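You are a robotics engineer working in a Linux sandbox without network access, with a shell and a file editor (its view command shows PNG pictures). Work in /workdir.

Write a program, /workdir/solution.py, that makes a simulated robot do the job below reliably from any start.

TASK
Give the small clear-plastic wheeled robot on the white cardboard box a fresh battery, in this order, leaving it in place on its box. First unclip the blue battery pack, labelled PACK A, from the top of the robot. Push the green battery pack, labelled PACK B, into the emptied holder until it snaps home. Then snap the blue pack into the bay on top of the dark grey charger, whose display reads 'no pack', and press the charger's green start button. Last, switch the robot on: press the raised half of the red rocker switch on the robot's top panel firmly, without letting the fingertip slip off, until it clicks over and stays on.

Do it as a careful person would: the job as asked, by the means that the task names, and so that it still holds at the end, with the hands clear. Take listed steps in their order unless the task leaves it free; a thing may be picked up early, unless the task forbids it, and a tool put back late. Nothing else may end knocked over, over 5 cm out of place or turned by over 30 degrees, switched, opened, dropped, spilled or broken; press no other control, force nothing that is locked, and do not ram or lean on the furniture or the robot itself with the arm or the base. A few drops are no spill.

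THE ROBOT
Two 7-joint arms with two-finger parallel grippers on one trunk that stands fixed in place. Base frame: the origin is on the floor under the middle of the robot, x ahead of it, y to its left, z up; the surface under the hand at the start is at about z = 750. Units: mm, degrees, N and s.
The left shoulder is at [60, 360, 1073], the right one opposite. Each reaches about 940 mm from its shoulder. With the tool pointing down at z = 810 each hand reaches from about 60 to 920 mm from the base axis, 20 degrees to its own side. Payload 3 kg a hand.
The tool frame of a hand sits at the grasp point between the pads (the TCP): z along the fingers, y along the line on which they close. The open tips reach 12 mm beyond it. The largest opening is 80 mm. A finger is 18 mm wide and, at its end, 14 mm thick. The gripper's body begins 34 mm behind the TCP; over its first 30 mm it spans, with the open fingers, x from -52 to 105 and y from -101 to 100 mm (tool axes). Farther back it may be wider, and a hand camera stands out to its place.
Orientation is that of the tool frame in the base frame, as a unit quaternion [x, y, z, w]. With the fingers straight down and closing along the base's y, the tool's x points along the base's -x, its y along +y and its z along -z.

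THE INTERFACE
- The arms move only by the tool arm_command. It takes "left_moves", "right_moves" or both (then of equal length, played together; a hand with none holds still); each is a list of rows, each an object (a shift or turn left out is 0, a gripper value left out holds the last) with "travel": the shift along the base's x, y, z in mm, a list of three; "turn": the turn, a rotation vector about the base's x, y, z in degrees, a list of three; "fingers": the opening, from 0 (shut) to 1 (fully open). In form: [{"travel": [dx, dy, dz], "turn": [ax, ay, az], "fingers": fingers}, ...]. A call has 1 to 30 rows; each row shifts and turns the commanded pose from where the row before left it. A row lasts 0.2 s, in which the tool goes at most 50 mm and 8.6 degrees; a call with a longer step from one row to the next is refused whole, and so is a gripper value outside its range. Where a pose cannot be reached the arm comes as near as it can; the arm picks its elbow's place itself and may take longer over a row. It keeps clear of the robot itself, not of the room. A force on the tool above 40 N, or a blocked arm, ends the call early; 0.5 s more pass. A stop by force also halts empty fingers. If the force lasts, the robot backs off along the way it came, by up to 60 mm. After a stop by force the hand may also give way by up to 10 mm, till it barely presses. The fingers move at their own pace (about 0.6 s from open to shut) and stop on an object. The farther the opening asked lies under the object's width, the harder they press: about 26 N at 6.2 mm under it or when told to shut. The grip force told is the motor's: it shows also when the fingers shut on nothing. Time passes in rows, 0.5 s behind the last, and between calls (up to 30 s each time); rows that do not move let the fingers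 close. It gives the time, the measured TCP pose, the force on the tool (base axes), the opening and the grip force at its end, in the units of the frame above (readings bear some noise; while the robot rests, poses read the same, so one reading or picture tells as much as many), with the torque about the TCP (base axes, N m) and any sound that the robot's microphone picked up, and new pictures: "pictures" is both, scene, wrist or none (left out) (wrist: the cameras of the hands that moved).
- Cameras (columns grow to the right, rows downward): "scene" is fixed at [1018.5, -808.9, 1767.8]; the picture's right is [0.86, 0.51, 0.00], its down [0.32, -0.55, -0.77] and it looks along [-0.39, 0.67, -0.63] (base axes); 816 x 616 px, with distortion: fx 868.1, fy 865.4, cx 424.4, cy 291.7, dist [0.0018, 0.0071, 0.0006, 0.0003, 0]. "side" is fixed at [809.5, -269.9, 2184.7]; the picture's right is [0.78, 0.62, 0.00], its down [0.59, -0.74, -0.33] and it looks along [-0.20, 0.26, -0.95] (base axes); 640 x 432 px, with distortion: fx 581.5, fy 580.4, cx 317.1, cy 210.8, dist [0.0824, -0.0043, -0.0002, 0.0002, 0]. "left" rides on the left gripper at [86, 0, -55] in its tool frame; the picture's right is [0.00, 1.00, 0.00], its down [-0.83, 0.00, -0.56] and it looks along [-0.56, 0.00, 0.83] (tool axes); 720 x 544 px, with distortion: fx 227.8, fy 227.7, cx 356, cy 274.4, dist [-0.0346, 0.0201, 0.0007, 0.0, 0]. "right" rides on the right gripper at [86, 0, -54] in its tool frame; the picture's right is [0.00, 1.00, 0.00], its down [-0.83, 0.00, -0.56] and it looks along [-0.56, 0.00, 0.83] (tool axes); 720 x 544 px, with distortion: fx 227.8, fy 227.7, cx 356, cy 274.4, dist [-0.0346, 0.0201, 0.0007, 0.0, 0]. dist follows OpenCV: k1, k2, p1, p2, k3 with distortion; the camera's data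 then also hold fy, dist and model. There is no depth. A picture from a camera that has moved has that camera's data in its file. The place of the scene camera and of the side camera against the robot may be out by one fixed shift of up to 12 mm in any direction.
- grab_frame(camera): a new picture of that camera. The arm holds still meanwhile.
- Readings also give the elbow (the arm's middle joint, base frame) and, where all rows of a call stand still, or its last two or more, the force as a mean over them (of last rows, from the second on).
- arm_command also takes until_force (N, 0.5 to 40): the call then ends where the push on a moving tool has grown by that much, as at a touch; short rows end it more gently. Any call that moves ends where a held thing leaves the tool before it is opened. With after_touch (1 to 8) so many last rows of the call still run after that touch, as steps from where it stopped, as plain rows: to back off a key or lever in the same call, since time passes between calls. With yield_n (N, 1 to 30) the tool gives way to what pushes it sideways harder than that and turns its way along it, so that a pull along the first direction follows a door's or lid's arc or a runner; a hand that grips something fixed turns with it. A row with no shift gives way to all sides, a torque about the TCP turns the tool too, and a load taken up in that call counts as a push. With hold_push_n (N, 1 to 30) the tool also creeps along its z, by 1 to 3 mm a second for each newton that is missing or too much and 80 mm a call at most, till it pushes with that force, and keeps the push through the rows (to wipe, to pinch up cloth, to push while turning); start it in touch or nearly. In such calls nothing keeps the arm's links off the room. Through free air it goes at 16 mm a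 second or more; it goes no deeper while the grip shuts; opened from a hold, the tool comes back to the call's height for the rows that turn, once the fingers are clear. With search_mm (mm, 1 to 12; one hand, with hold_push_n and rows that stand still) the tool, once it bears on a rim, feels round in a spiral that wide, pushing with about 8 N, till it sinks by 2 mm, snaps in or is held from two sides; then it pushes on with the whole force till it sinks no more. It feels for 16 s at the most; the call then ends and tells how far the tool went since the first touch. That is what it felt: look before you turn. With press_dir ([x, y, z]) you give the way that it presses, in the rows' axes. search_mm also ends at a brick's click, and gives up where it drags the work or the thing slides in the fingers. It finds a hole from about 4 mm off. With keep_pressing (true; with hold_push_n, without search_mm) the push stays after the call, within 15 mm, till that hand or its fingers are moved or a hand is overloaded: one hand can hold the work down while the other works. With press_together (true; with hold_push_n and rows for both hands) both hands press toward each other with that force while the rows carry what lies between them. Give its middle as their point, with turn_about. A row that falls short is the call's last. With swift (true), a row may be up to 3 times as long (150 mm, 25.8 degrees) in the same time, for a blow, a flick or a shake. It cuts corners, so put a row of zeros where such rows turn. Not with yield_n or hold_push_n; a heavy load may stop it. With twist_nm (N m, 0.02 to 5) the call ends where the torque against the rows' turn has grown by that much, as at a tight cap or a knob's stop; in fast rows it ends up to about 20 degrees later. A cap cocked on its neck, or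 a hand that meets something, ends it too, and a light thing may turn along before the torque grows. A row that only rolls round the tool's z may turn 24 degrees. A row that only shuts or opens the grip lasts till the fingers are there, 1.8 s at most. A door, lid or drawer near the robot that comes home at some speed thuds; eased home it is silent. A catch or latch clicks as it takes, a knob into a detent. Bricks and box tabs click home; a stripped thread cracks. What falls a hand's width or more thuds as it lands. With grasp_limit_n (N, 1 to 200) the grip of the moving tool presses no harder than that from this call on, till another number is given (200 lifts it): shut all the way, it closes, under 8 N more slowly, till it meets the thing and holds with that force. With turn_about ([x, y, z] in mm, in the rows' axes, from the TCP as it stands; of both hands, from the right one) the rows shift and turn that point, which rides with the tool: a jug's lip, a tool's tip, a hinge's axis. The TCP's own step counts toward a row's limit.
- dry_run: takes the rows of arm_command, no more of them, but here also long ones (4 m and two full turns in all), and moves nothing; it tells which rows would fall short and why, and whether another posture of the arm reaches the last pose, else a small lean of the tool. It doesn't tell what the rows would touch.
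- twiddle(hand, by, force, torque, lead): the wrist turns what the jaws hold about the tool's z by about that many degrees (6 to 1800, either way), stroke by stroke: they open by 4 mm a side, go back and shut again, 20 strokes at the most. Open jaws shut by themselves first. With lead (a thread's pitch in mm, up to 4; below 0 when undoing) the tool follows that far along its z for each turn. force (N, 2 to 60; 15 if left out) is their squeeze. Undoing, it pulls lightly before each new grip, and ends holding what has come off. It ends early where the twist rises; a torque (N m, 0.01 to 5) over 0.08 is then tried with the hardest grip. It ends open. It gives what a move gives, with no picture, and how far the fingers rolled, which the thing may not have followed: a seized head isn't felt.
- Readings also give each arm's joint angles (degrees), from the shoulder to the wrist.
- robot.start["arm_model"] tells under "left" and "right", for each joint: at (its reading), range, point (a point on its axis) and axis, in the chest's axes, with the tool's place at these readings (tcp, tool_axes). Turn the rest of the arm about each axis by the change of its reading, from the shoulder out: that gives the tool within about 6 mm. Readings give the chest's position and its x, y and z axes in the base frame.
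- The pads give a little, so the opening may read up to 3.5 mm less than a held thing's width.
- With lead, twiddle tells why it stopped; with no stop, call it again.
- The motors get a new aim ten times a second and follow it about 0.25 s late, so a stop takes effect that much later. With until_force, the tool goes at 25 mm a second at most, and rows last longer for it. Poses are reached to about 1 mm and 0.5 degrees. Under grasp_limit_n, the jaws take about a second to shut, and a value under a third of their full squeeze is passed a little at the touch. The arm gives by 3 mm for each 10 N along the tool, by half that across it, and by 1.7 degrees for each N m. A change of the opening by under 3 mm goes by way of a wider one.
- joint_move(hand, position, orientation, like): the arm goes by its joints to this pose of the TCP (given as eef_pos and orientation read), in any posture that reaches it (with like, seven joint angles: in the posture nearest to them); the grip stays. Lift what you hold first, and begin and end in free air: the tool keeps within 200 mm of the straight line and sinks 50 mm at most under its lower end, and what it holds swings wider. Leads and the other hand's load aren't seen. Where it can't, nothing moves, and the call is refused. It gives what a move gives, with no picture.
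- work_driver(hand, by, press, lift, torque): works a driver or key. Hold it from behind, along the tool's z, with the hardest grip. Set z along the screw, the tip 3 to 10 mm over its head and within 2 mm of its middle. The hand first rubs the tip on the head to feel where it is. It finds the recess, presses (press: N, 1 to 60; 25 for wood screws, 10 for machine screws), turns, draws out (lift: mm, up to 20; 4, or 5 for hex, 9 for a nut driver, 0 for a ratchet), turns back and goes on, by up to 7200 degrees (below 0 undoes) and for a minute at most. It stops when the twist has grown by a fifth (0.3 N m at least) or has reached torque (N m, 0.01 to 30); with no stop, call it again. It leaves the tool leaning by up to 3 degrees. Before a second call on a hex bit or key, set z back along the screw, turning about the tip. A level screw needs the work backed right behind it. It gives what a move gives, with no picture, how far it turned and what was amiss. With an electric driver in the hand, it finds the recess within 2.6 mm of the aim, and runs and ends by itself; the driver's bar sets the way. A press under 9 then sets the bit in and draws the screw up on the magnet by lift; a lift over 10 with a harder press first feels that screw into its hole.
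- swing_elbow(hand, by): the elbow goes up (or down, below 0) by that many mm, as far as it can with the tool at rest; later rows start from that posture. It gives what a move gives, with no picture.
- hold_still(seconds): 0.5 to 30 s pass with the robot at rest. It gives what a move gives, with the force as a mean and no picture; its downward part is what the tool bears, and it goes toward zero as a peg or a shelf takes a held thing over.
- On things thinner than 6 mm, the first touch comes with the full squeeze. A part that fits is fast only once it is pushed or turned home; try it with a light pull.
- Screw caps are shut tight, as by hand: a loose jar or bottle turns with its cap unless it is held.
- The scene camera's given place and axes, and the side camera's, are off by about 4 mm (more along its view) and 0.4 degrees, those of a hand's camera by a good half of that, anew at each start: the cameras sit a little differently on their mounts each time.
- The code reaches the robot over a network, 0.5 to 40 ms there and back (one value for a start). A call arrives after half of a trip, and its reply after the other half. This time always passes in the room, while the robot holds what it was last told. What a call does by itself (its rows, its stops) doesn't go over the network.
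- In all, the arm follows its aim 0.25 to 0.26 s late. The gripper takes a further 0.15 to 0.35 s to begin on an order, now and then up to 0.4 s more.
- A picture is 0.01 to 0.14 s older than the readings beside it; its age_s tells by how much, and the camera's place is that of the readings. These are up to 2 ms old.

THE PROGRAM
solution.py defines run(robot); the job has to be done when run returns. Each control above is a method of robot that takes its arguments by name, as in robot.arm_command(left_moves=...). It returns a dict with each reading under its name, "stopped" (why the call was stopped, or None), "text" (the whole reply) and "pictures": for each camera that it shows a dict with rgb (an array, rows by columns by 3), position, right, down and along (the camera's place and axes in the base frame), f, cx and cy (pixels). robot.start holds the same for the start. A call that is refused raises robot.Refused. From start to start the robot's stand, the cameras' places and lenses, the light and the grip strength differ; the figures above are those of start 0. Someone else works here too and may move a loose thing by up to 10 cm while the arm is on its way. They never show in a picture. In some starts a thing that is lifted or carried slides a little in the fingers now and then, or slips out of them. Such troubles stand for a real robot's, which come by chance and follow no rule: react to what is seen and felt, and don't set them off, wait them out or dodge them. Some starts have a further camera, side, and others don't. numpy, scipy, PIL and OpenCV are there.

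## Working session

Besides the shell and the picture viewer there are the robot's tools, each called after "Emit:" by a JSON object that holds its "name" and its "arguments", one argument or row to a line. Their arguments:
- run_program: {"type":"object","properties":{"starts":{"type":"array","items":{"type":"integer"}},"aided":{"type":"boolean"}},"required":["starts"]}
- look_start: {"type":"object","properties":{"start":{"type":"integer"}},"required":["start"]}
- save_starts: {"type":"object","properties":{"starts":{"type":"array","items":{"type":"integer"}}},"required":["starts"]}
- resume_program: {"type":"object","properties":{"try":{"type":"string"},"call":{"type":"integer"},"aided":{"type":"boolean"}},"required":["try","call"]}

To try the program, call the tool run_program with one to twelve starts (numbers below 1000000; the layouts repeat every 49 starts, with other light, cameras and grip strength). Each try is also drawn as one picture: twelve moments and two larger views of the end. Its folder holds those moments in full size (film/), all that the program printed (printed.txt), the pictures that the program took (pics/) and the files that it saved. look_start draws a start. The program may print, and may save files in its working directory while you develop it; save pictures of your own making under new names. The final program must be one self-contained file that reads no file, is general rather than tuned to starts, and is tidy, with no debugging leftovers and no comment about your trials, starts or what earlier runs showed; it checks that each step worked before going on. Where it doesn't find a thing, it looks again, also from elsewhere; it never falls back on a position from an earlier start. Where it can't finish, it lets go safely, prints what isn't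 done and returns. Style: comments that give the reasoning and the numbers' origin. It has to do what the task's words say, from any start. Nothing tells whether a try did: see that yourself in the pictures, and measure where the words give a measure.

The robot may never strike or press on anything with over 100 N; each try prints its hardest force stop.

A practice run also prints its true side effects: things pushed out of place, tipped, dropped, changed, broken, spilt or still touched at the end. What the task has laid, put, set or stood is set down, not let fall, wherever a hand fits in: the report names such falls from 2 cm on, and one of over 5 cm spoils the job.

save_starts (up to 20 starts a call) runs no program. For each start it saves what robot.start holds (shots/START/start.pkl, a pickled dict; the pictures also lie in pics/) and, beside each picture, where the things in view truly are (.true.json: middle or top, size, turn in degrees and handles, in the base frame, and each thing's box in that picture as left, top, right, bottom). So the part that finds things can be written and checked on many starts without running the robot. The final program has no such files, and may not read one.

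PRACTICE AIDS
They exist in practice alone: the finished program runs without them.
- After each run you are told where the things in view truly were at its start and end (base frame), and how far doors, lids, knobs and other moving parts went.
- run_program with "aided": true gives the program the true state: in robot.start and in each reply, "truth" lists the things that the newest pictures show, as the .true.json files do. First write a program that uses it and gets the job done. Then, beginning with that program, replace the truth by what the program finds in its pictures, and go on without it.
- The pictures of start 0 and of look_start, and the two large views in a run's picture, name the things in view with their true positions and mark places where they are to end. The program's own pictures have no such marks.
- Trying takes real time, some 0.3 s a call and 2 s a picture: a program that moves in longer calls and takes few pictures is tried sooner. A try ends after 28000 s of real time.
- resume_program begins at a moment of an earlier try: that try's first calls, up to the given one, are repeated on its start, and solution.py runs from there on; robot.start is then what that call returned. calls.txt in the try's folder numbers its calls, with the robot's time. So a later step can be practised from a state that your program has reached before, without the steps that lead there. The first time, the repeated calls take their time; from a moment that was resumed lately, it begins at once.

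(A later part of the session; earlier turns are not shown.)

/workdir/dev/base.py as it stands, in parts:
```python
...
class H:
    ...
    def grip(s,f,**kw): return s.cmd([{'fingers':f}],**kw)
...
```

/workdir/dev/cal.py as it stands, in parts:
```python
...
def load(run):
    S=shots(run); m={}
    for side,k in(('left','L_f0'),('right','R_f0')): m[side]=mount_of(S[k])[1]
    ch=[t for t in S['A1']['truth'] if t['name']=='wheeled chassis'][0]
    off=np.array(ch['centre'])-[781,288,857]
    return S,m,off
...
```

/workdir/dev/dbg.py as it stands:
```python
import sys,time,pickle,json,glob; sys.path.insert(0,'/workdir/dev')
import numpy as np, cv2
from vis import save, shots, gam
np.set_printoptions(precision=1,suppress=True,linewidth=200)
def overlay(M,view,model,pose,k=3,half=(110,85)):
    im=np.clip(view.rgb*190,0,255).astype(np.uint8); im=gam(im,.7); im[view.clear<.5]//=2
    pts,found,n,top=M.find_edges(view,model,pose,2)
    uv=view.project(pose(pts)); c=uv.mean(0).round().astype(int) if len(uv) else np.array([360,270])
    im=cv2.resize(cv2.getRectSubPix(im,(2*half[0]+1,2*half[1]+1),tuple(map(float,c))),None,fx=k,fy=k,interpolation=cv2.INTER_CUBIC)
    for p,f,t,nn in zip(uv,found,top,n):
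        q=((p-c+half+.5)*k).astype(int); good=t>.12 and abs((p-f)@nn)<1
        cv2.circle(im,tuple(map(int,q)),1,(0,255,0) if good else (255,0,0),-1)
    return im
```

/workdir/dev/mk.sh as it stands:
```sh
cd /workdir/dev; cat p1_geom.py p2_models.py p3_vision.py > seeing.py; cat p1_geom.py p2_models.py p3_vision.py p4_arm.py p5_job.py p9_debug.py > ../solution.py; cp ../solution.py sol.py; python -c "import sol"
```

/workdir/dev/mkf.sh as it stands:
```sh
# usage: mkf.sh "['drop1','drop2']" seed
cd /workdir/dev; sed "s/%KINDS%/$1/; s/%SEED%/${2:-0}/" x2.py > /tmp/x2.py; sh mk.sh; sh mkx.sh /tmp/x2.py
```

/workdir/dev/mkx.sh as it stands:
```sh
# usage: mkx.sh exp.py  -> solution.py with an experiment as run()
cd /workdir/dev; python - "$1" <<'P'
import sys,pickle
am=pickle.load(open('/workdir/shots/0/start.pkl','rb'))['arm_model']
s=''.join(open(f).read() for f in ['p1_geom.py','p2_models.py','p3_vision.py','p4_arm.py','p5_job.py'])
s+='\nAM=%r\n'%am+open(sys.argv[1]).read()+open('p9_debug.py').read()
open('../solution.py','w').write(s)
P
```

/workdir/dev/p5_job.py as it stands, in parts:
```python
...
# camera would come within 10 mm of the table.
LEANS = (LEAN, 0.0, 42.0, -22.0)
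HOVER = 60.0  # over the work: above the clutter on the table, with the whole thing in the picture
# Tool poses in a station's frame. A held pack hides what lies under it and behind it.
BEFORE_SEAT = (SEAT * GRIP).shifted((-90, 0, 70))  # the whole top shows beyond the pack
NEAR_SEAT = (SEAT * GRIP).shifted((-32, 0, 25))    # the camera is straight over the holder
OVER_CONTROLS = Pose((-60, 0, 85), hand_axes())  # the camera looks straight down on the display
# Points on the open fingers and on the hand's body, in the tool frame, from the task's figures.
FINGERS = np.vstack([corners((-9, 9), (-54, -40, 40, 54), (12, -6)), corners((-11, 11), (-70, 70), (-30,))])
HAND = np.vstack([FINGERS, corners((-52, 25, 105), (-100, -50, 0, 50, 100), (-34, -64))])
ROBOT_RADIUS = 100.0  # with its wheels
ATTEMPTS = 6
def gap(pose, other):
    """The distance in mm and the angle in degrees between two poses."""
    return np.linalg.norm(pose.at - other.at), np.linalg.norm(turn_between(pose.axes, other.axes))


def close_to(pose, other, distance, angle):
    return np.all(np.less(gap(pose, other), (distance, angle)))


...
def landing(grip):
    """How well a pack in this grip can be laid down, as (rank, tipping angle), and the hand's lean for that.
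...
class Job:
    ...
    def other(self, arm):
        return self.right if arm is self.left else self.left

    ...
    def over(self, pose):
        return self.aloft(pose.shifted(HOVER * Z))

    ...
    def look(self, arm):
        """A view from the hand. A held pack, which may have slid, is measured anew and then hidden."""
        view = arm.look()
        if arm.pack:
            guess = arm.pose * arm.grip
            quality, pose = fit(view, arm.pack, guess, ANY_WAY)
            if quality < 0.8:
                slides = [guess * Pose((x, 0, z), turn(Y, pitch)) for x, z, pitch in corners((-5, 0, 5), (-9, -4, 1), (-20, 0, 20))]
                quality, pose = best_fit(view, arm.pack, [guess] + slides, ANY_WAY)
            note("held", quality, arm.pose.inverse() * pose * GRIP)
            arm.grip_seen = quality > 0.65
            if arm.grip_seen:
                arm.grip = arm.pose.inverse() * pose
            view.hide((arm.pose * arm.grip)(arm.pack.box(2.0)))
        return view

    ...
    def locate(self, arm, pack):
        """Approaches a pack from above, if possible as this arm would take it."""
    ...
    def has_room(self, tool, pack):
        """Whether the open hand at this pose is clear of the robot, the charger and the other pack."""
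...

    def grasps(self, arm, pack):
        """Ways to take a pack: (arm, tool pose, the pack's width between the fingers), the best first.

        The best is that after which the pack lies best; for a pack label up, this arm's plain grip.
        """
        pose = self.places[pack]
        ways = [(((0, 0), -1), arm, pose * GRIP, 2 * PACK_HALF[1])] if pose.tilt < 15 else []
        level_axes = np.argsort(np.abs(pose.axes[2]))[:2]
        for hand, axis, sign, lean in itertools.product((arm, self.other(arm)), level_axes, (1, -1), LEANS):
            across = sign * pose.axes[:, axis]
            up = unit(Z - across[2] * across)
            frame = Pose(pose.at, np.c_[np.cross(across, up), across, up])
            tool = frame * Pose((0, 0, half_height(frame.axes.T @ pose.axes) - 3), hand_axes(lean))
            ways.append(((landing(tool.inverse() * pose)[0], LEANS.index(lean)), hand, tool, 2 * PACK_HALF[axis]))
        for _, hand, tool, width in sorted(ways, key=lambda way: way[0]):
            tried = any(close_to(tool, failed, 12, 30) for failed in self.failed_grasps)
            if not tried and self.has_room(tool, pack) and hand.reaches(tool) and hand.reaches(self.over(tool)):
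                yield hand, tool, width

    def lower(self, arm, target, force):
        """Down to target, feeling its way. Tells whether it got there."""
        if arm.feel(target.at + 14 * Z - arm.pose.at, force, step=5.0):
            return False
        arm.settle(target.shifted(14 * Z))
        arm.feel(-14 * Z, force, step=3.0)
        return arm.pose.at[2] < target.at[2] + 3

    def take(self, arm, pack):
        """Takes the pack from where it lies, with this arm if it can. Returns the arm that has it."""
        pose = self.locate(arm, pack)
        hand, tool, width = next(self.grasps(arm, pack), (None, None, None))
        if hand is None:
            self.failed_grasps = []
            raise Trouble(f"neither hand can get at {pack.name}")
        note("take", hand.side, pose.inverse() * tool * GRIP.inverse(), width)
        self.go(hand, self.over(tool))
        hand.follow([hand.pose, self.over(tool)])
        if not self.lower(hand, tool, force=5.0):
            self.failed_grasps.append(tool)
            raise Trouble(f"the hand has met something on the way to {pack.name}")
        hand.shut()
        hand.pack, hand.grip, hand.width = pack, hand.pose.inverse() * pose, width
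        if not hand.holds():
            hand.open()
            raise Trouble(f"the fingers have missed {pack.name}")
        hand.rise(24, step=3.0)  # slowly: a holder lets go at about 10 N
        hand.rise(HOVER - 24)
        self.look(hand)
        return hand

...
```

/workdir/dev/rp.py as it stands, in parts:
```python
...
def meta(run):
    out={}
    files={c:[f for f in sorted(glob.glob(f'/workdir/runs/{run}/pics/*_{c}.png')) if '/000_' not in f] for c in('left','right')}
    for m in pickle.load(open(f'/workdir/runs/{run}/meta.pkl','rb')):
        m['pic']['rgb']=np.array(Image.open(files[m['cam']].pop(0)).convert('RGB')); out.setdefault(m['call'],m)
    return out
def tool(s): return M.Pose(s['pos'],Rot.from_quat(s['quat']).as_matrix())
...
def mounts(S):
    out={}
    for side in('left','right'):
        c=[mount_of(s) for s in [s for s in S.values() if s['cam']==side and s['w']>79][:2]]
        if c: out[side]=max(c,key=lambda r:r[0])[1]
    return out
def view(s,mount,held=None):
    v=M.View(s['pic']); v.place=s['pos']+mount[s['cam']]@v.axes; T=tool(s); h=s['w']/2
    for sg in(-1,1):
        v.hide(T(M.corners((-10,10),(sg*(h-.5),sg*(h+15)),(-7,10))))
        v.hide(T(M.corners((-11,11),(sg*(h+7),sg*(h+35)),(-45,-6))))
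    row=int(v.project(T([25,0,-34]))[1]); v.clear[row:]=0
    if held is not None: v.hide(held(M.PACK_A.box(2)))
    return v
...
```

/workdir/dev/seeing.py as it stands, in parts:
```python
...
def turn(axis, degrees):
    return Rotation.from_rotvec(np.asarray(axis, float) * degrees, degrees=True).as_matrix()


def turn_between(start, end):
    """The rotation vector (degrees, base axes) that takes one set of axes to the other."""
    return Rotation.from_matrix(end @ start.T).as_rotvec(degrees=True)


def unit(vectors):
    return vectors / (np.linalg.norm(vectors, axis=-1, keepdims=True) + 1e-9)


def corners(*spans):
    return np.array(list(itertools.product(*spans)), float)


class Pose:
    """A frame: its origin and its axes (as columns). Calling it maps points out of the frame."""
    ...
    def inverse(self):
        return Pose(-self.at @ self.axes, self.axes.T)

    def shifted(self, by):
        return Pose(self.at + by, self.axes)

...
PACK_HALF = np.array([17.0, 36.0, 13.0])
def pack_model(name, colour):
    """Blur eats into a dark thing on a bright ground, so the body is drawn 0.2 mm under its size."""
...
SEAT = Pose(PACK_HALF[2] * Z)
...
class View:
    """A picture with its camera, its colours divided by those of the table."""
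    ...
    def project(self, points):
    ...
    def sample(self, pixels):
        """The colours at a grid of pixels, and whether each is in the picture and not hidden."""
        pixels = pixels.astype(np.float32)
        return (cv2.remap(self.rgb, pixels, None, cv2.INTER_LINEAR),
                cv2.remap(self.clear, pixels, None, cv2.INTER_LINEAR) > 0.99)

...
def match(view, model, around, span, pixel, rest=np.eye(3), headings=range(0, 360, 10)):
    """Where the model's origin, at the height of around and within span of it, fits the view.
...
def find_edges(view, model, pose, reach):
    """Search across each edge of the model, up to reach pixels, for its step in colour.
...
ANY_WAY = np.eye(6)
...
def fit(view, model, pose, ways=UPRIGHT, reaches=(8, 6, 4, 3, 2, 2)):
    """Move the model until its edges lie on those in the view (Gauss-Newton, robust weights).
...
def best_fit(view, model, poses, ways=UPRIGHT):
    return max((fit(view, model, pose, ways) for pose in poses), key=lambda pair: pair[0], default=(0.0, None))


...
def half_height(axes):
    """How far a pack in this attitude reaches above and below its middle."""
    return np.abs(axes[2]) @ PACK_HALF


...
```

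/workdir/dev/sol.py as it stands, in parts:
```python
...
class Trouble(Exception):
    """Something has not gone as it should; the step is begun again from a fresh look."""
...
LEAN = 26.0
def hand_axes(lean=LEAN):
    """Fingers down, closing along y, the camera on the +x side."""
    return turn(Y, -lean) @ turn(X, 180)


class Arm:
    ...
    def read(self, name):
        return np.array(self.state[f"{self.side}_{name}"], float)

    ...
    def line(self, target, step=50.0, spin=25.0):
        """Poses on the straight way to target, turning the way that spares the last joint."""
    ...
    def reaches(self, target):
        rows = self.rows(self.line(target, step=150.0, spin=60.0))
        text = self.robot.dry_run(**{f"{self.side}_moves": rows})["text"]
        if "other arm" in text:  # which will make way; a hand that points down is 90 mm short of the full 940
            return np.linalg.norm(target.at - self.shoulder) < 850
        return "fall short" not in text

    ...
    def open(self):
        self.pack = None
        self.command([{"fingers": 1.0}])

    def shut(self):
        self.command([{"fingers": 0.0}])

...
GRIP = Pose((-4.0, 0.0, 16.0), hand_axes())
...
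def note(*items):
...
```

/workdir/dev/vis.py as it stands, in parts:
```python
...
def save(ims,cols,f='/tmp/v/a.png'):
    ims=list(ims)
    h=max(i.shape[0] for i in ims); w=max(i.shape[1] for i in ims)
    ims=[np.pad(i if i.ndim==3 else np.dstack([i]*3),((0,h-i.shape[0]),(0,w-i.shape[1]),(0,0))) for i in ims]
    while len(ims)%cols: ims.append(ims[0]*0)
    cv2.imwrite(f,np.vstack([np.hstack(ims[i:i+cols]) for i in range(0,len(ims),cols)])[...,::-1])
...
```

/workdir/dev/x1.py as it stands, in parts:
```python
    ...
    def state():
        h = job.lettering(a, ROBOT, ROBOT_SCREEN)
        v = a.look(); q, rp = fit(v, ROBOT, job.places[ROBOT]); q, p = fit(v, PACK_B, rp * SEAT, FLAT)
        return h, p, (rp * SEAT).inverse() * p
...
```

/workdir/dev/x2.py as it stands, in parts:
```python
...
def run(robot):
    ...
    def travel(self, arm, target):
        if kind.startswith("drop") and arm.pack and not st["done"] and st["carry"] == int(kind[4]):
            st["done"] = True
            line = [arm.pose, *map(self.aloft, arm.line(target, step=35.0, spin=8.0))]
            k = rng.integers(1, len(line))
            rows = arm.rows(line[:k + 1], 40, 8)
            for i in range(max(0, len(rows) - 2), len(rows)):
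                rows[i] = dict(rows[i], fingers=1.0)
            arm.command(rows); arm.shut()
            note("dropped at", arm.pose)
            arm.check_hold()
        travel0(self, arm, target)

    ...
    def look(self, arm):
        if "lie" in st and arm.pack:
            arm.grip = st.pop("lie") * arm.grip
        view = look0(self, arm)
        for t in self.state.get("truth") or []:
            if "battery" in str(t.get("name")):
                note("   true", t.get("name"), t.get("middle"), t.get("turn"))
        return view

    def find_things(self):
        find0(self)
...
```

View /tmp/v/a.png

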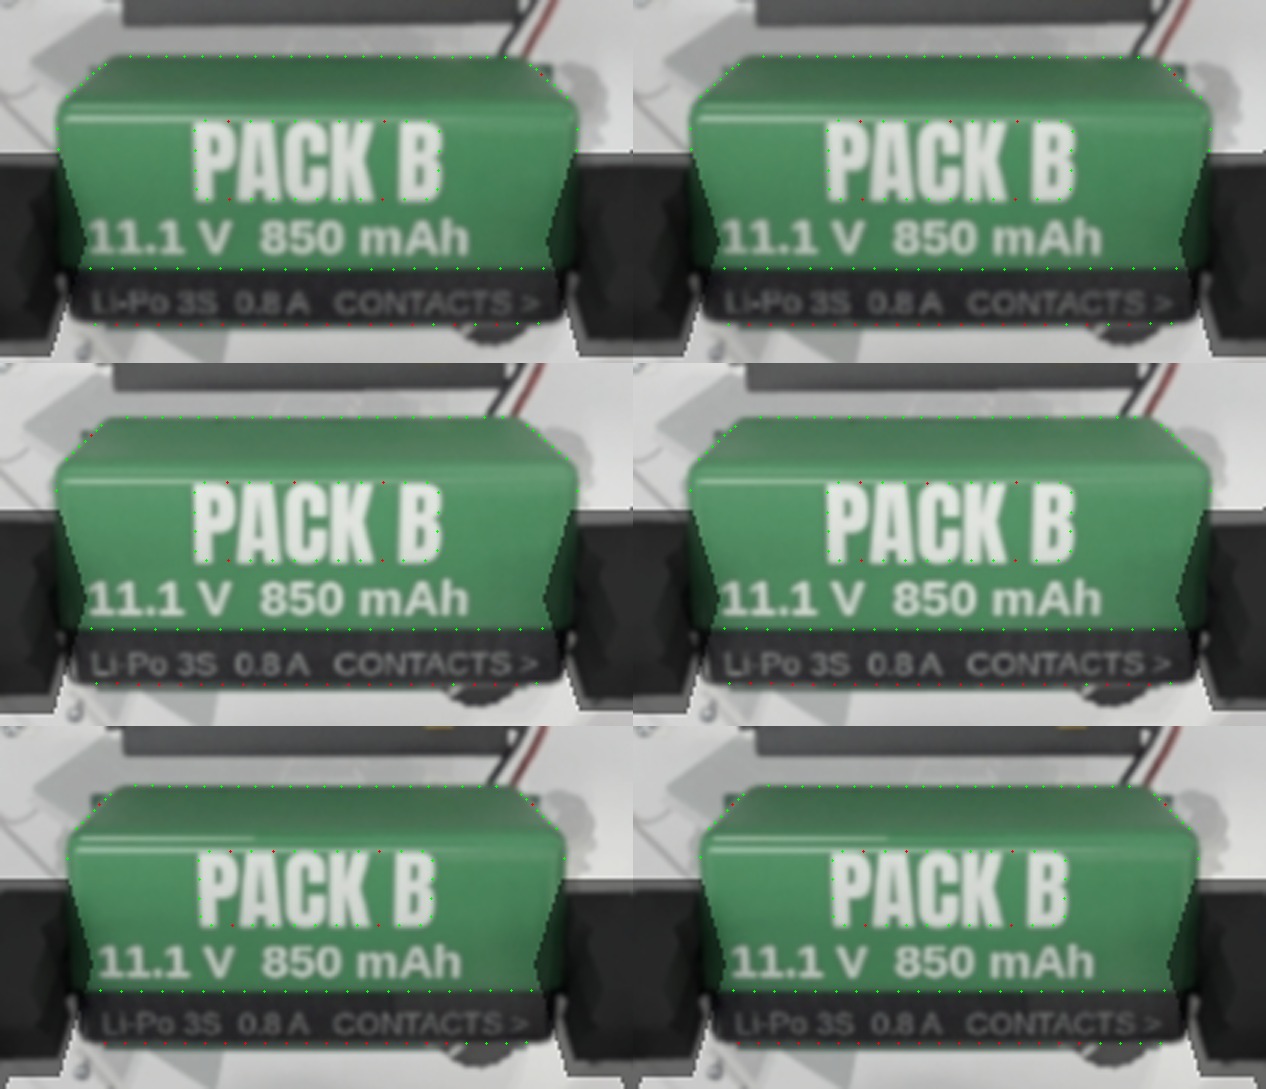

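```bash
cd /workdir/dev; cat > t20.py <<'E'
from rp import *
import re,os
runs=sorted(os.path.basename(r) for r in glob.glob('/workdir/runs/0[23][0-9]_*') if int(os.path.basename(r)[:3])>=29)
D=[]
for run in runs:
    try: S=meta(run)
    except Exception as e: continue
    mt=mounts(S); L=open(f'/workdir/runs/{run}/log.txt').read().splitlines()
    call=None
    for l in L:
        m=re.match(r"\s+#(\d+) .*'pic'",l)
        if m: call=int(m.group(1))
        if l.startswith('held'):
            v=[float(x) for x in re.findall(r"-?\d+\.\d+",l)]
            g=M.Pose(v[1:4],M.turn(np.array(v[4:7]),1))*M.GRIP.inverse()
            s=S[call]
            if abs(v[5])>5 or s['w']<60 or max(map(abs,v[1:4]))>3: continue
            vw=view(s,mt); T=tool(s)
            rgb,_=vw.sample(vw.project((T*g)(np.array([[[5,25,13.]]]))))
            D.append((run,call,s['cam'],'A' if rgb[0,0,2]>rgb[0,0,1] else 'B',s,mt,g))
pickle.dump(D,open('/tmp/held.pkl','wb')); print(len(D))
E
python t20.py; cat > t21.py <<'E'
from rp import *
D=pickle.load(open('/tmp/held.pkl','rb'))
V=[(view(s,mt),tool(s)*g,k) for run,c,cam,k,s,mt,g in D]
def mk(colour,r,dx,dy,dz):
    m=M.pack_model('x',colour); m.body=(np.zeros(3),M.PACK_HALF+[dx,dy,dz],r,colour); return m
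for r,dx,dy,dz in [(3,-.2,-.2,-.2),(2.5,-.2,-.2,-.2),(2,-.2,-.2,-.2),(1.5,-.2,-.2,-.2),(3,0,0,0),(2,0,0,0),(2.5,0,-.2,0)]:
    mm={'A':mk(M.PACK_BLUE,r,dx,dy,dz),'B':mk(M.PACK_GREEN,r,dx,dy,dz)}
    out={'A':[],'B':[]}
    for v,p,k in V:
        q,pp=M.fit(v,mm[k],p,M.ANY_WAY); d=p.inverse()*pp
        pts,f,n,top=M.find_edges(v,mm[k],pp,2); miss=np.sum((f-v.project(pp(pts)))*n,1)
        grp=[(pts[:,0]<-15)&(abs(pts[:,1])<33),(pts[:,0]>15)&(pts[:,2]<0)&(abs(pts[:,1])<33),abs(pts[:,1])>34,abs(pts[:,0]+6.9)<.1,abs(pts[:,0]-3.2)<.01,abs(pts[:,0]-14.2)<.01]
        out[k].append([q,*d.at,*M.turn_between(np.eye(3),d.axes),*[np.median(miss[g]) if g.any() else np.nan for g in grp]])
    for k in 'AB':
        o=np.array(out[k]); print(r,dx,dy,dz,k,len(o),'q mean %.2f min %.2f'%(o[:,0].mean(),o[:,0].min()),np.round(o[:,1:7].mean(0),2).tolist(),'res',np.round(np.nanmean(o[:,7:],0),2).tolist(),np.round(np.nanstd(o[:,7:],0),2).tolist())
E
python t21.py
```

```text
150
3 -0.2 -0.2 -0.2 A 86 q mean 0.95 min 0.79 [-0.0, -0.0, 0.0, 0.0, 0.0, -0.0] res [0.23, 0.08, -0.08, 0.24, 0.33, 0.02] [0.14, 0.07, 0.12, 0.14, 0.19, 0.3]
3 -0.2 -0.2 -0.2 B 64 q mean 0.94 min 0.77 [0.0, -0.0, -0.01, -0.01, -0.01, 0.01] res [0.27, -0.01, 0.03, 0.19, 0.33, 0.05] [0.55, 0.07, 0.13, 0.16, 0.17, 0.28]
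2.5 -0.2 -0.2 -0.2 A 86 q mean 0.95 min 0.83 [-0.32, 0.03, -0.67, -0.15, -0.2, 0.09] res [0.09, 0.03, -0.04, 0.09, 0.29, 0.24] [0.18, 0.07, 0.08, 0.07, 0.18, 0.41]
2.5 -0.2 -0.2 -0.2 B 64 q mean 0.93 min 0.76 [-0.3, 0.03, -0.66, -0.12, -0.24, 0.07] res [0.11, -0.06, 0.07, 0.07, 0.25, 0.26] [0.52, 0.07, 0.13, 0.14, 0.16, 0.35]
2 -0.2 -0.2 -0.2 A 86 q mean 0.95 min 0.83 [-0.65, 0.07, -1.38, -0.27, -0.53, 0.16] res [-0.05, -0.03, 0.02, -0.03, 0.15, 0.55] [0.26, 0.06, 0.08, 0.07, 0.15, 0.37]
2 -0.2 -0.2 -0.2 B 64 q mean 0.91 min 0.72 [-0.62, 0.1, -1.32, -0.27, -0.49, 0.17] res [-0.06, -0.09, 0.12, -0.03, 0.15, 0.58] [0.41, 0.07, 0.19, 0.16, 0.17, 0.42]
1.5 -0.2 -0.2 -0.2 A 86 q mean 0.92 min 0.79 [-0.99, 0.09, -2.09, -0.31, -0.84, 0.18] res [-0.19, -0.08, 0.08, -0.14, 0.03, 0.86] [0.29, 0.07, 0.08, 0.09, 0.12, 0.37]
1.5 -0.2 -0.2 -0.2 B 64 q mean 0.88 min 0.72 [-0.95, 0.15, -1.99, -0.45, -0.75, 0.25] res [-0.13, -0.12, 0.17, -0.13, 0.03, 0.87] [0.54, 0.08, 0.24, 0.18, 0.18, 0.44]
3 0 0 0 A 86 q mean 0.95 min 0.83 [-0.5, 0.05, -1.0, -0.23, -0.14, 0.14] res [-0.01, -0.04, 0.06, 0.03, 0.28, 0.31] [0.17, 0.07, 0.09, 0.07, 0.17, 0.41]
3 0 0 0 B 64 q mean 0.93 min 0.75 [-0.49, 0.06, -0.98, -0.24, -0.18, 0.14] res [0.0, -0.11, 0.17, 0.03, 0.22, 0.33] [0.44, 0.08, 0.2, 0.19, 0.16, 0.37]
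2 0 0 0 A 86 q mean 0.89 min 0.75 [-1.18, 0.13, -2.41, -0.35, -0.77, 0.18] res [-0.31, -0.11, 0.18, -0.17, 0.01, 0.95] [0.35, 0.06, 0.14, 0.09, 0.11, 0.37]
2 0 0 0 B 64 q mean 0.85 min 0.66 [-1.15, 0.23, -2.3, -0.37, -0.62, 0.21] res [-0.2, -0.11, 0.27, -0.15, -0.0, 0.94] [0.58, 0.09, 0.35, 0.23, 0.23, 0.54]
2.5 0 -0.2 0 A 86 q mean 0.93 min 0.78 [-0.72, 0.11, -1.48, -0.35, -0.34, 0.21] res [-0.22, -0.15, 0.24, -0.07, 0.22, 0.48] [0.31, 0.06, 0.14, 0.06, 0.16, 0.42]
2.5 0 -0.2 0 B 64 q mean 0.89 min 0.73 [-0.72, 0.13, -1.42, -0.27, -0.25, 0.16] res [-0.11, -0.15, 0.35, -0.03, 0.18, 0.52] [0.63, 0.11, 0.28, 0.19, 0.22, 0.46]
```

```bash
cd /workdir/dev; cat > t22.py <<'E'
from rp import *
D=pickle.load(open('/tmp/held.pkl','rb'))
rows=[];ims=[]
for run,c,cam,k,s,mt,g in D:
    if k!='B': continue
    v=view(s,mt); p=tool(s)*g
    q,pp=M.fit(v,M.PACK_B,p,M.ANY_WAY)
    pts,f,n,top=M.find_edges(v,M.PACK_B,pp,2); miss=np.sum((f-v.project(pp(pts)))*n,1)
    gsel=(pts[:,0]<-15)&(abs(pts[:,1])<33)
    eye=pp.inverse()(v.place)
    rows.append((np.median(miss[gsel]),q,run,c,eye,v,pp))
rows.sort(key=lambda r:r[0])
for r in rows[::4]: print('%.2f %.2f'%r[:2],r[2],r[3],r[4])
for r in rows[:3]+rows[30:33]+rows[-3:]:
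    v,pp=r[5:]; c=v.project(pp([-14,0,13.])); im=gam(np.clip(v.rgb*190,0,255).astype(np.uint8),.7)
    im=cv2.resize(cv2.getRectSubPix(im,(61,41),tuple(map(float,c))),None,fx=7,fy=7,interpolation=cv2.INTER_NEAREST)
    pts,f,n,top=M.find_edges(v,M.PACK_B,pp,2)
    for p,ff in zip(v.project(pp(pts)),f):
        cv2.circle(im,tuple(map(int,(p-c+[30.5,20.5])*7)),2,(255,0,0),-1); cv2.circle(im,tuple(map(int,(ff-c+[30.5,20.5])*7)),2,(255,255,0),-1)
    ims.append(im)
save(ims,3)
E
python t22.py
```

```text
-0.13 0.89 029_start20457 59 [ 50.2  -0.4 106.7]
-0.06 0.92 030_start4 170 [ 48.9   1.6 104. ]
0.00 0.92 032_start5 75 [ 49.7   1.1 104.8]
0.02 0.94 032_start10 50 [ 49.2  -0.9 104.2]
0.04 0.96 030_start1 74 [ 47.8   2.  106. ]
0.05 0.95 032_start10 48 [ 49.4  -0.1 103.4]
0.08 0.94 029_start777777 49 [47.1  1.9 99.8]
0.09 0.91 032_start10 106 [ 49.    0.6 102.9]
0.11 0.96 030_start1 72 [ 48.6   0.9 104.9]
0.13 0.92 030_start2 19 [47.6  1.6 99.4]
0.16 0.95 029_start31338 50 [ 47.5   0.6 100.3]
0.17 0.95 029_start512345 50 [48.4  0.7 95.3]
0.19 0.91 030_start0 78 [ 48.8   0.9 104.3]
0.24 0.95 029_start900013 50 [ 50.6   0.1 103.6]
0.31 0.94 032_start12 68 [ 47.2  -1.6 105.8]
2.00 0.76 029_start900013 52 [ 50.1   0.4 103.9]
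```

View /tmp/v/a.png

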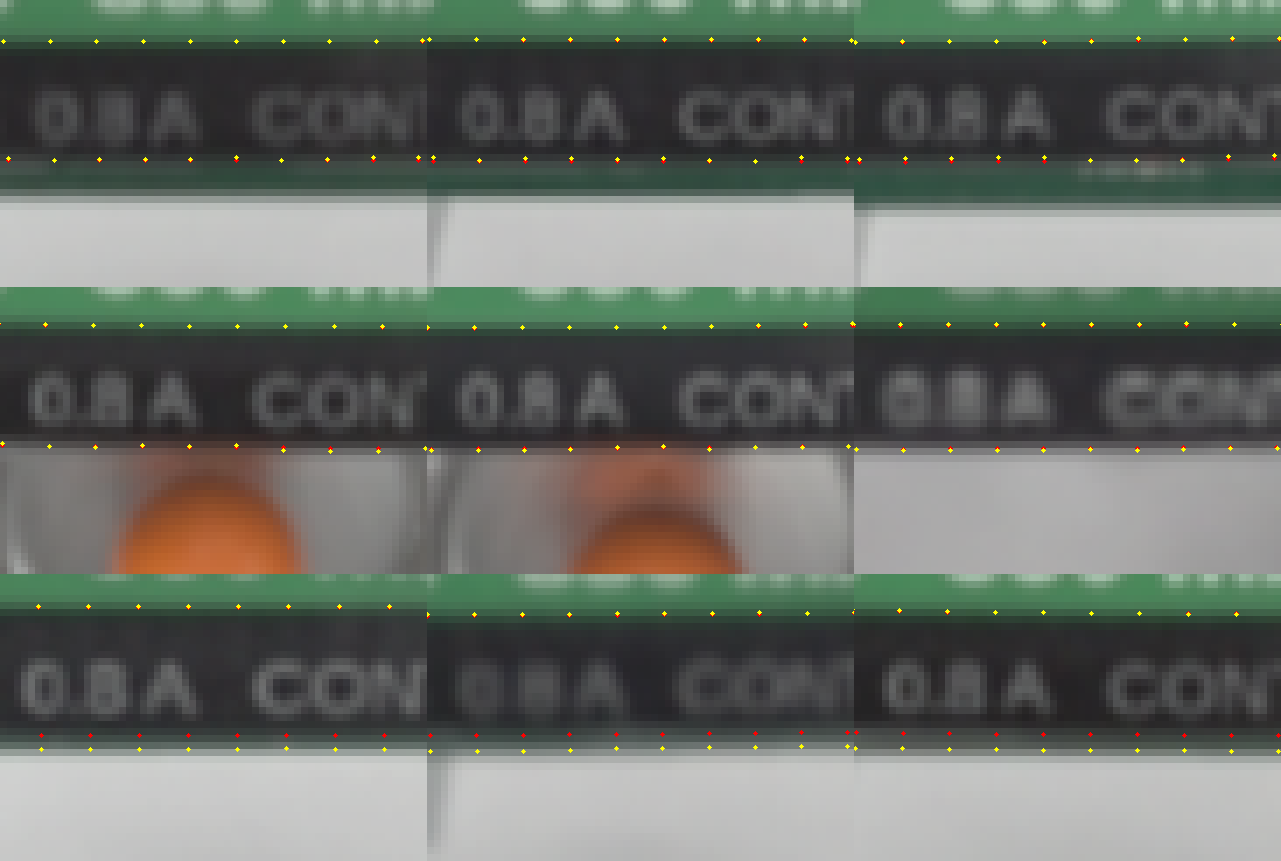

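```bash
cd /workdir/dev; python - <<'E'
from rp import *
a=np.array(Image.open('/workdir/runs/032_start9/pics/000_scene.png').convert('RGB'))
import os
print(os.listdir('/workdir/runs/032_start9/film'))
fs=sorted(glob.glob('/workdir/runs/032_start9/film/*'))
print([Image.open(f).size for f in fs])
E
```

```text
['05_53s.png', '04_42s.png', '06_59s.png', '02_26s.png', '03_37s.png', '10_93s.png', '00_0s.png', '01_12s.png', '11_99s.png', '09_87s.png', '08_76s.png', '07_71s.png']
[(640, 400), (640, 400), (640, 400), (640, 400), (640, 400), (640, 400), (640, 400), (640, 400), (640, 400), (640, 400), (640, 400), (640, 400)]
```

View /workdir/runs/032_start9/film.png

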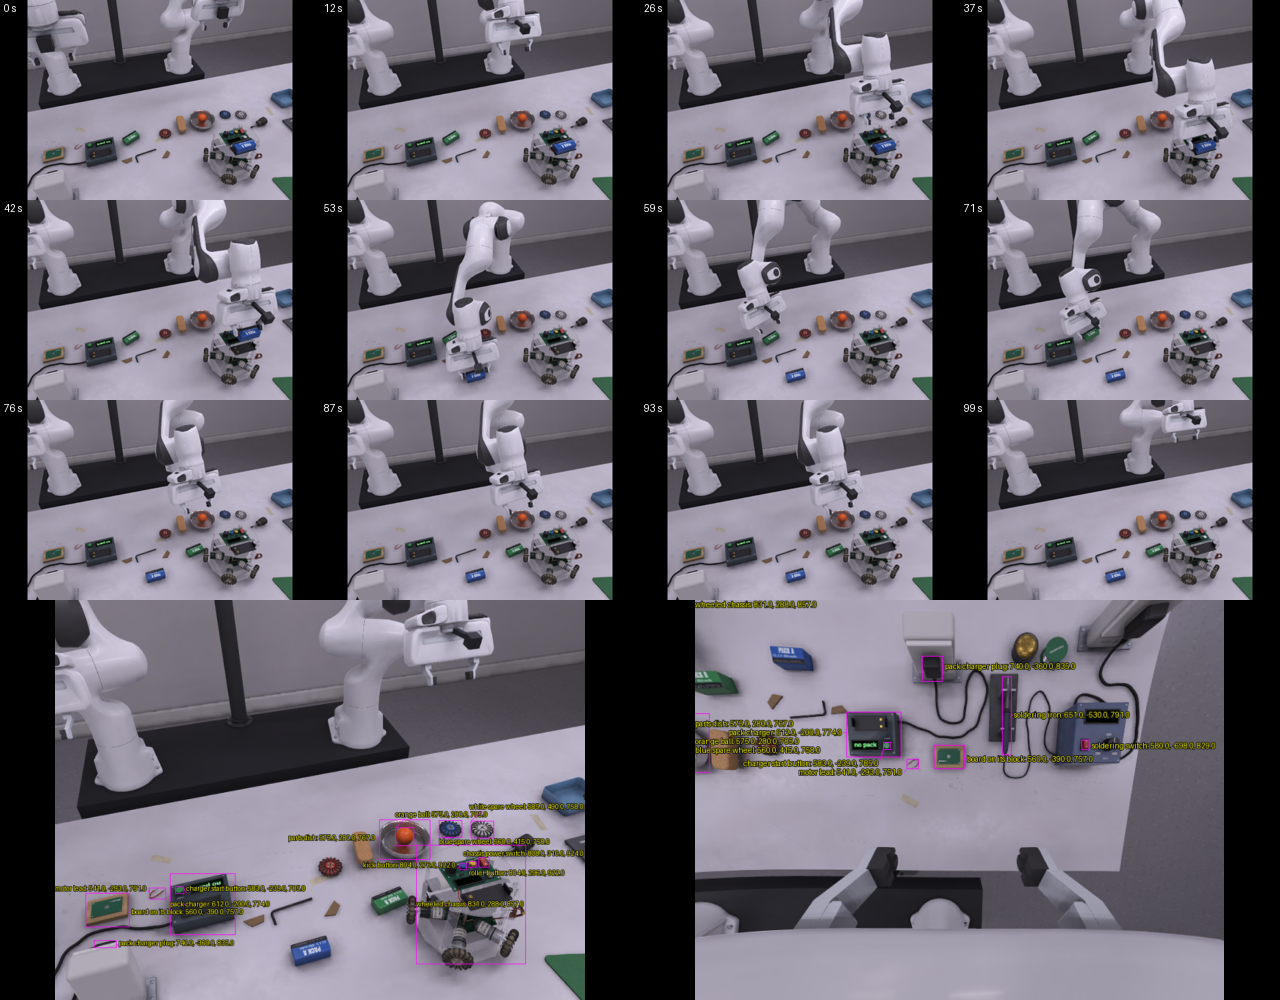

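```bash
cd /workdir/dev; python - <<'E'
from rp import *
ims=[]
for st in (0,3):
  S=pickle.load(open(f'/workdir/shots/{st}/start.pkl','rb'))
  for cam in ('scene','side'):
    if cam not in S['pictures']: continue
    pic=S['pictures'][cam]; v=M.View(pic)
    for side in ('left','right'):
        T=M.Pose(S[side+'_eef_pos'],Rot.from_quat(S[side+'_orientation']).as_matrix())
        c=v.project(T([20,0,-60])); 
        if not(0<c[0]<pic['rgb'].shape[1] and -30<c[1]<pic['rgb'].shape[0]): continue
        k=2.5; im=cv2.resize(cv2.getRectSubPix(gam(pic['rgb'],.7),(241,241),tuple(map(float,c))),None,fx=k,fy=k,interpolation=cv2.INTER_CUBIC)
        for box,col in [(((-32,32),(-100,100),(-34,-100)),(255,0,0)),(((60,105),(-25,25),(-34,-90)),(0,255,0)),(((-52,52),(-45,45),(-100,-160)),(0,0,255))]:
            P=M.corners(*box); uv=(v.project(T(P))-c+120.5)*k
            for i in range(8):
                for j in range(i):
                    if np.sum(P[i]!=P[j])==1: cv2.line(im,tuple(map(int,uv[i])),tuple(map(int,uv[j])),col,1)
        ims.append(im)
print(len(ims)); save(ims[:4],2)
E
```

```text
8
```

View /tmp/v/a.png

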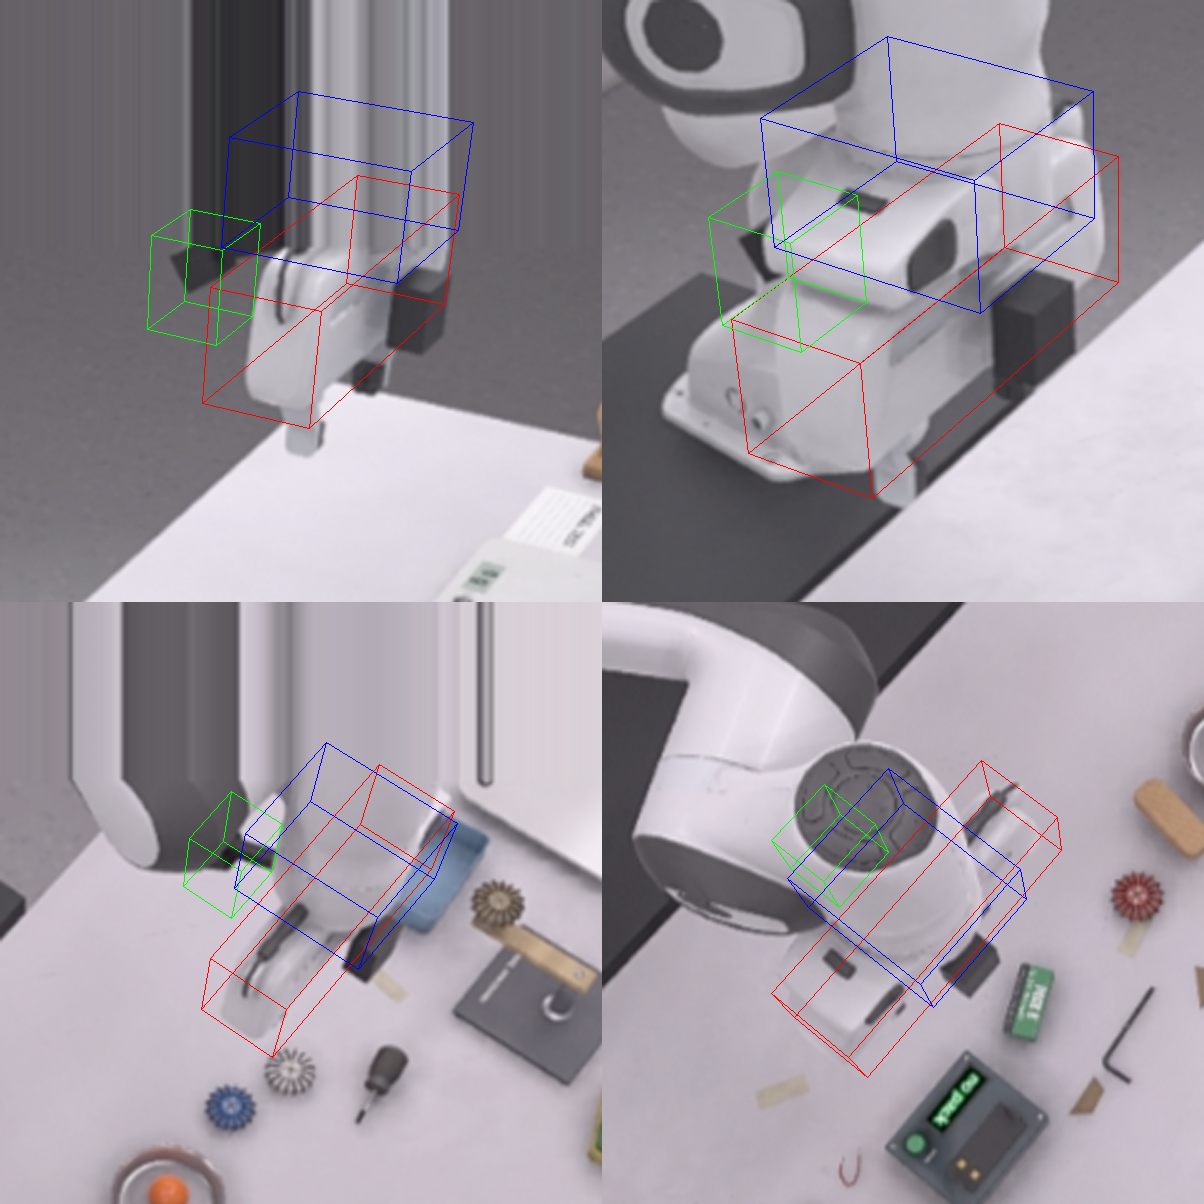

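```bash
cd /workdir/dev; python - <<'E'
s=open('p5_job.py').read()
def rep(a,b):
    global s
    assert s.count(a)==1,(s.count(a),a)
    s=s.replace(a,b)
rep('''LEANS = (LEAN, 0.0, 42.0, -22.0)
''','''LEANS = (LEAN, 0.0, 42.0, -22.0)
# Turns of the hand against a pack's long sides, to get at it beside the robot. At 45 degrees the
# pack spans 66 of the 80 mm between the fingers, which turn it into line as they shut.
SKEWS = (0.0, 25.0, -25.0, 45.0, -45.0)
''')
rep('''NEAR_SEAT = (SEAT * GRIP).shifted((-32, 0, 25))    # the camera is straight over the holder
''','''NEAR_SEAT = (SEAT * GRIP).shifted((-33, 0, 38))    # the holder shows, and none of the green panel
''')
rep('''# Points on the open fingers and on the hand's body, in the tool frame, from the task's figures.
''','''# Points on the open fingers, the hand's flat body, its camera and the wrist, in the tool frame.
# The extents are the task's; the body's thickness and the camera's width are from the side view.
''')
rep('''HAND = np.vstack([FINGERS, corners((-52, 25, 105), (-100, -50, 0, 50, 100), (-34, -64))])
''','''HAND = np.vstack([FINGERS, corners((-25, 25), (-100, -60, 60, 100), (-34, -100)),
                  corners((-52, 105), (-20, 20), (-34, -90)), corners((-50, 50), (-50, 0, 50), (-160,))])
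''')
rep('''            quality, pose = fit(view, arm.pack, guess, ANY_WAY)
            if quality < 0.8:
                slides = [guess * Pose((x, 0, z), turn(Y, pitch)) for x, z, pitch in corners((-5, 0, 5), (-9, -4, 1), (-20, 0, 20))]
                quality, pose = best_fit(view, arm.pack, [guess] + slides, ANY_WAY)
''','''            quality, pose = fit(view, arm.pack, guess, ANY_WAY, reaches=(4, 3, 2, 2))
            if quality < 0.85:
                slides = corners((-5, 0, 5), (-9, -4, 0), (-20, 0, 20))
                slid = best_fit(view, arm.pack, [guess * Pose((x, 0, z), turn(Y, pitch)) for x, z, pitch in slides], ANY_WAY)
                if slid[0] > quality + 0.08:  # of so many starting points, one may fit about as well by chance
                    quality, pose = slid
''')
a=s.index("    def grasps(self, arm, pack):"); b=s.index("    def lower(self")
s=s[:a]+'''    def grasps(self, arm, pack):
        """Ways to take a pack, the best first: (arm, tool pose, the pack's pose and width once gripped).

        The best is that after which the pack lies best; for a pack label up, this arm's plain grip.
        """
        place = self.places[pack]
        ways = [((-1,), arm, place * GRIP, place, 2 * PACK_HALF[1])] if place.tilt < 15 else []
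        level_axes = np.argsort(np.abs(place.axes[2]))[:2]
        for skew, hand, axis, sign, lean in itertools.product(SKEWS, (arm, self.other(arm)), level_axes, (1, -1), LEANS):
            if skew and axis == 1:
                continue
            pose = Pose(place.at, turn(Z, skew) @ place.axes)
            across = sign * pose.axes[:, axis]
            up = unit(Z - across[2] * across)
            frame = Pose(pose.at, np.c_[np.cross(across, up), across, up])
            tool = frame * Pose((0, 0, half_height(frame.axes.T @ pose.axes) - 3), hand_axes(lean))
            rank = abs(skew), landing(tool.inverse() * pose)[0], LEANS.index(lean)
            ways.append((rank, hand, tool, pose, 2 * PACK_HALF[axis]))
        for _, hand, tool, pose, width in sorted(ways, key=lambda way: way[0]):
            tried = any(close_to(tool, failed, 12, 20) for failed in self.failed_grasps)
            if not tried and self.has_room(tool, pack) and hand.reaches(tool) and hand.reaches(self.over(tool)):
                yield hand, tool, pose, width

'''+s[b:]
rep('''        pose = self.locate(arm, pack)
        hand, tool, width = next(self.grasps(arm, pack), (None, None, None))
        if hand is None:
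            self.failed_grasps = []
            raise Trouble(f"neither hand can get at {pack.name}")
''','''        self.locate(arm, pack)
        way = next(self.grasps(arm, pack), None)
        if way is None:
            self.failed_grasps = []
            raise Trouble(f"neither hand can get at {pack.name}")
        hand, tool, pose, width = way
''')
rep('''note("take", hand.side, pose.inverse() * tool * GRIP.inverse(), width)''','''note("take", hand.side, self.places[pack].inverse() * tool * GRIP.inverse(), width, "skew", gap(pose, self.places[pack])[1])''')
open('p5_job.py','w').write(s)
E
sh mk.sh; cat > t23.py <<'E'
from rp import *
D=pickle.load(open('/tmp/held.pkl','rb'))
rng=np.random.default_rng(0)
def look(v,pack,guess):
    q,p=M.fit(v,pack,guess,M.ANY_WAY,reaches=(4,3,2,2))
    if q<.85:
        sl=M.best_fit(v,pack,[guess*M.Pose((x,0,z),M.turn(M.Y,pi)) for x,z,pi in M.corners((-5,0,5),(-9,-4,0),(-20,0,20))],M.ANY_WAY)
        if sl[0]>q+.08: q,p=sl
    return q,p
for name,dt,dr in (('small',1.5,2),('mid',3,6),('big',6,20)):
    E=[]
    for run,c,cam,k,s,mt,g in D[::2]:
        v=view(s,mt); p=tool(s)*g; pack=M.PACK_A if k=='A' else M.PACK_B
        off=M.Pose((rng.uniform(-dt,dt),0,rng.uniform(-dt,dt*(.3 if dt>4 else 1))),M.turn(M.Y,rng.uniform(-dr,dr)))
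        q,pp=look(v,pack,p*off.inverse()); E.append((q,*M.gap(pp,p)))
        if E[-1][1]>1 or E[-1][2]>2: print('  ',run,c,np.round(E[-1],2).tolist())
    E=np.array(E); print(name,'q min %.2f'%E[:,0].min(),'d',np.round(np.percentile(E[:,1],[50,90,100]),2).tolist(),'ang',np.round(np.percentile(E[:,2],[50,90,100]),2).tolist())
E
time python t23.py
```

```text
small q min 0.76 d [0.06, 0.1, 0.23] ang [0.06, 0.12, 0.48]
mid q min 0.75 d [0.06, 0.09, 0.29] ang [0.06, 0.12, 0.48]
big q min 0.76 d [0.06, 0.09, 0.14] ang [0.06, 0.14, 0.26]
real	0m59.923s
user	0m59.056s
sys	0m1.068s
```

```bash
cd /workdir/dev; python - <<'E'
s=open('x2.py').read()
s=s.replace("k = rng.integers(1, len(line))","k = rng.integers(1, len(line)) if len(kind) == 5 else int(len(line) * rng.uniform(0.5, 0.95))")
a=s.index("        for t in self.state.get"); b=s.index("        return view\n\n    def find_things")
s=s[:a]+s[b:]
open('x2.py','w').write(s)
E
sh mkf.sh "['drop2n']" 1; tail -5 ../solution.py
```

```text
        _run(Spy())
    except Exception:
        print(traceback.format_exc()[-900:])
    open("log.txt", "w").write("\n".join(LOG) + "\n")
    pickle.dump(META, open("meta.pkl", "wb"))
```

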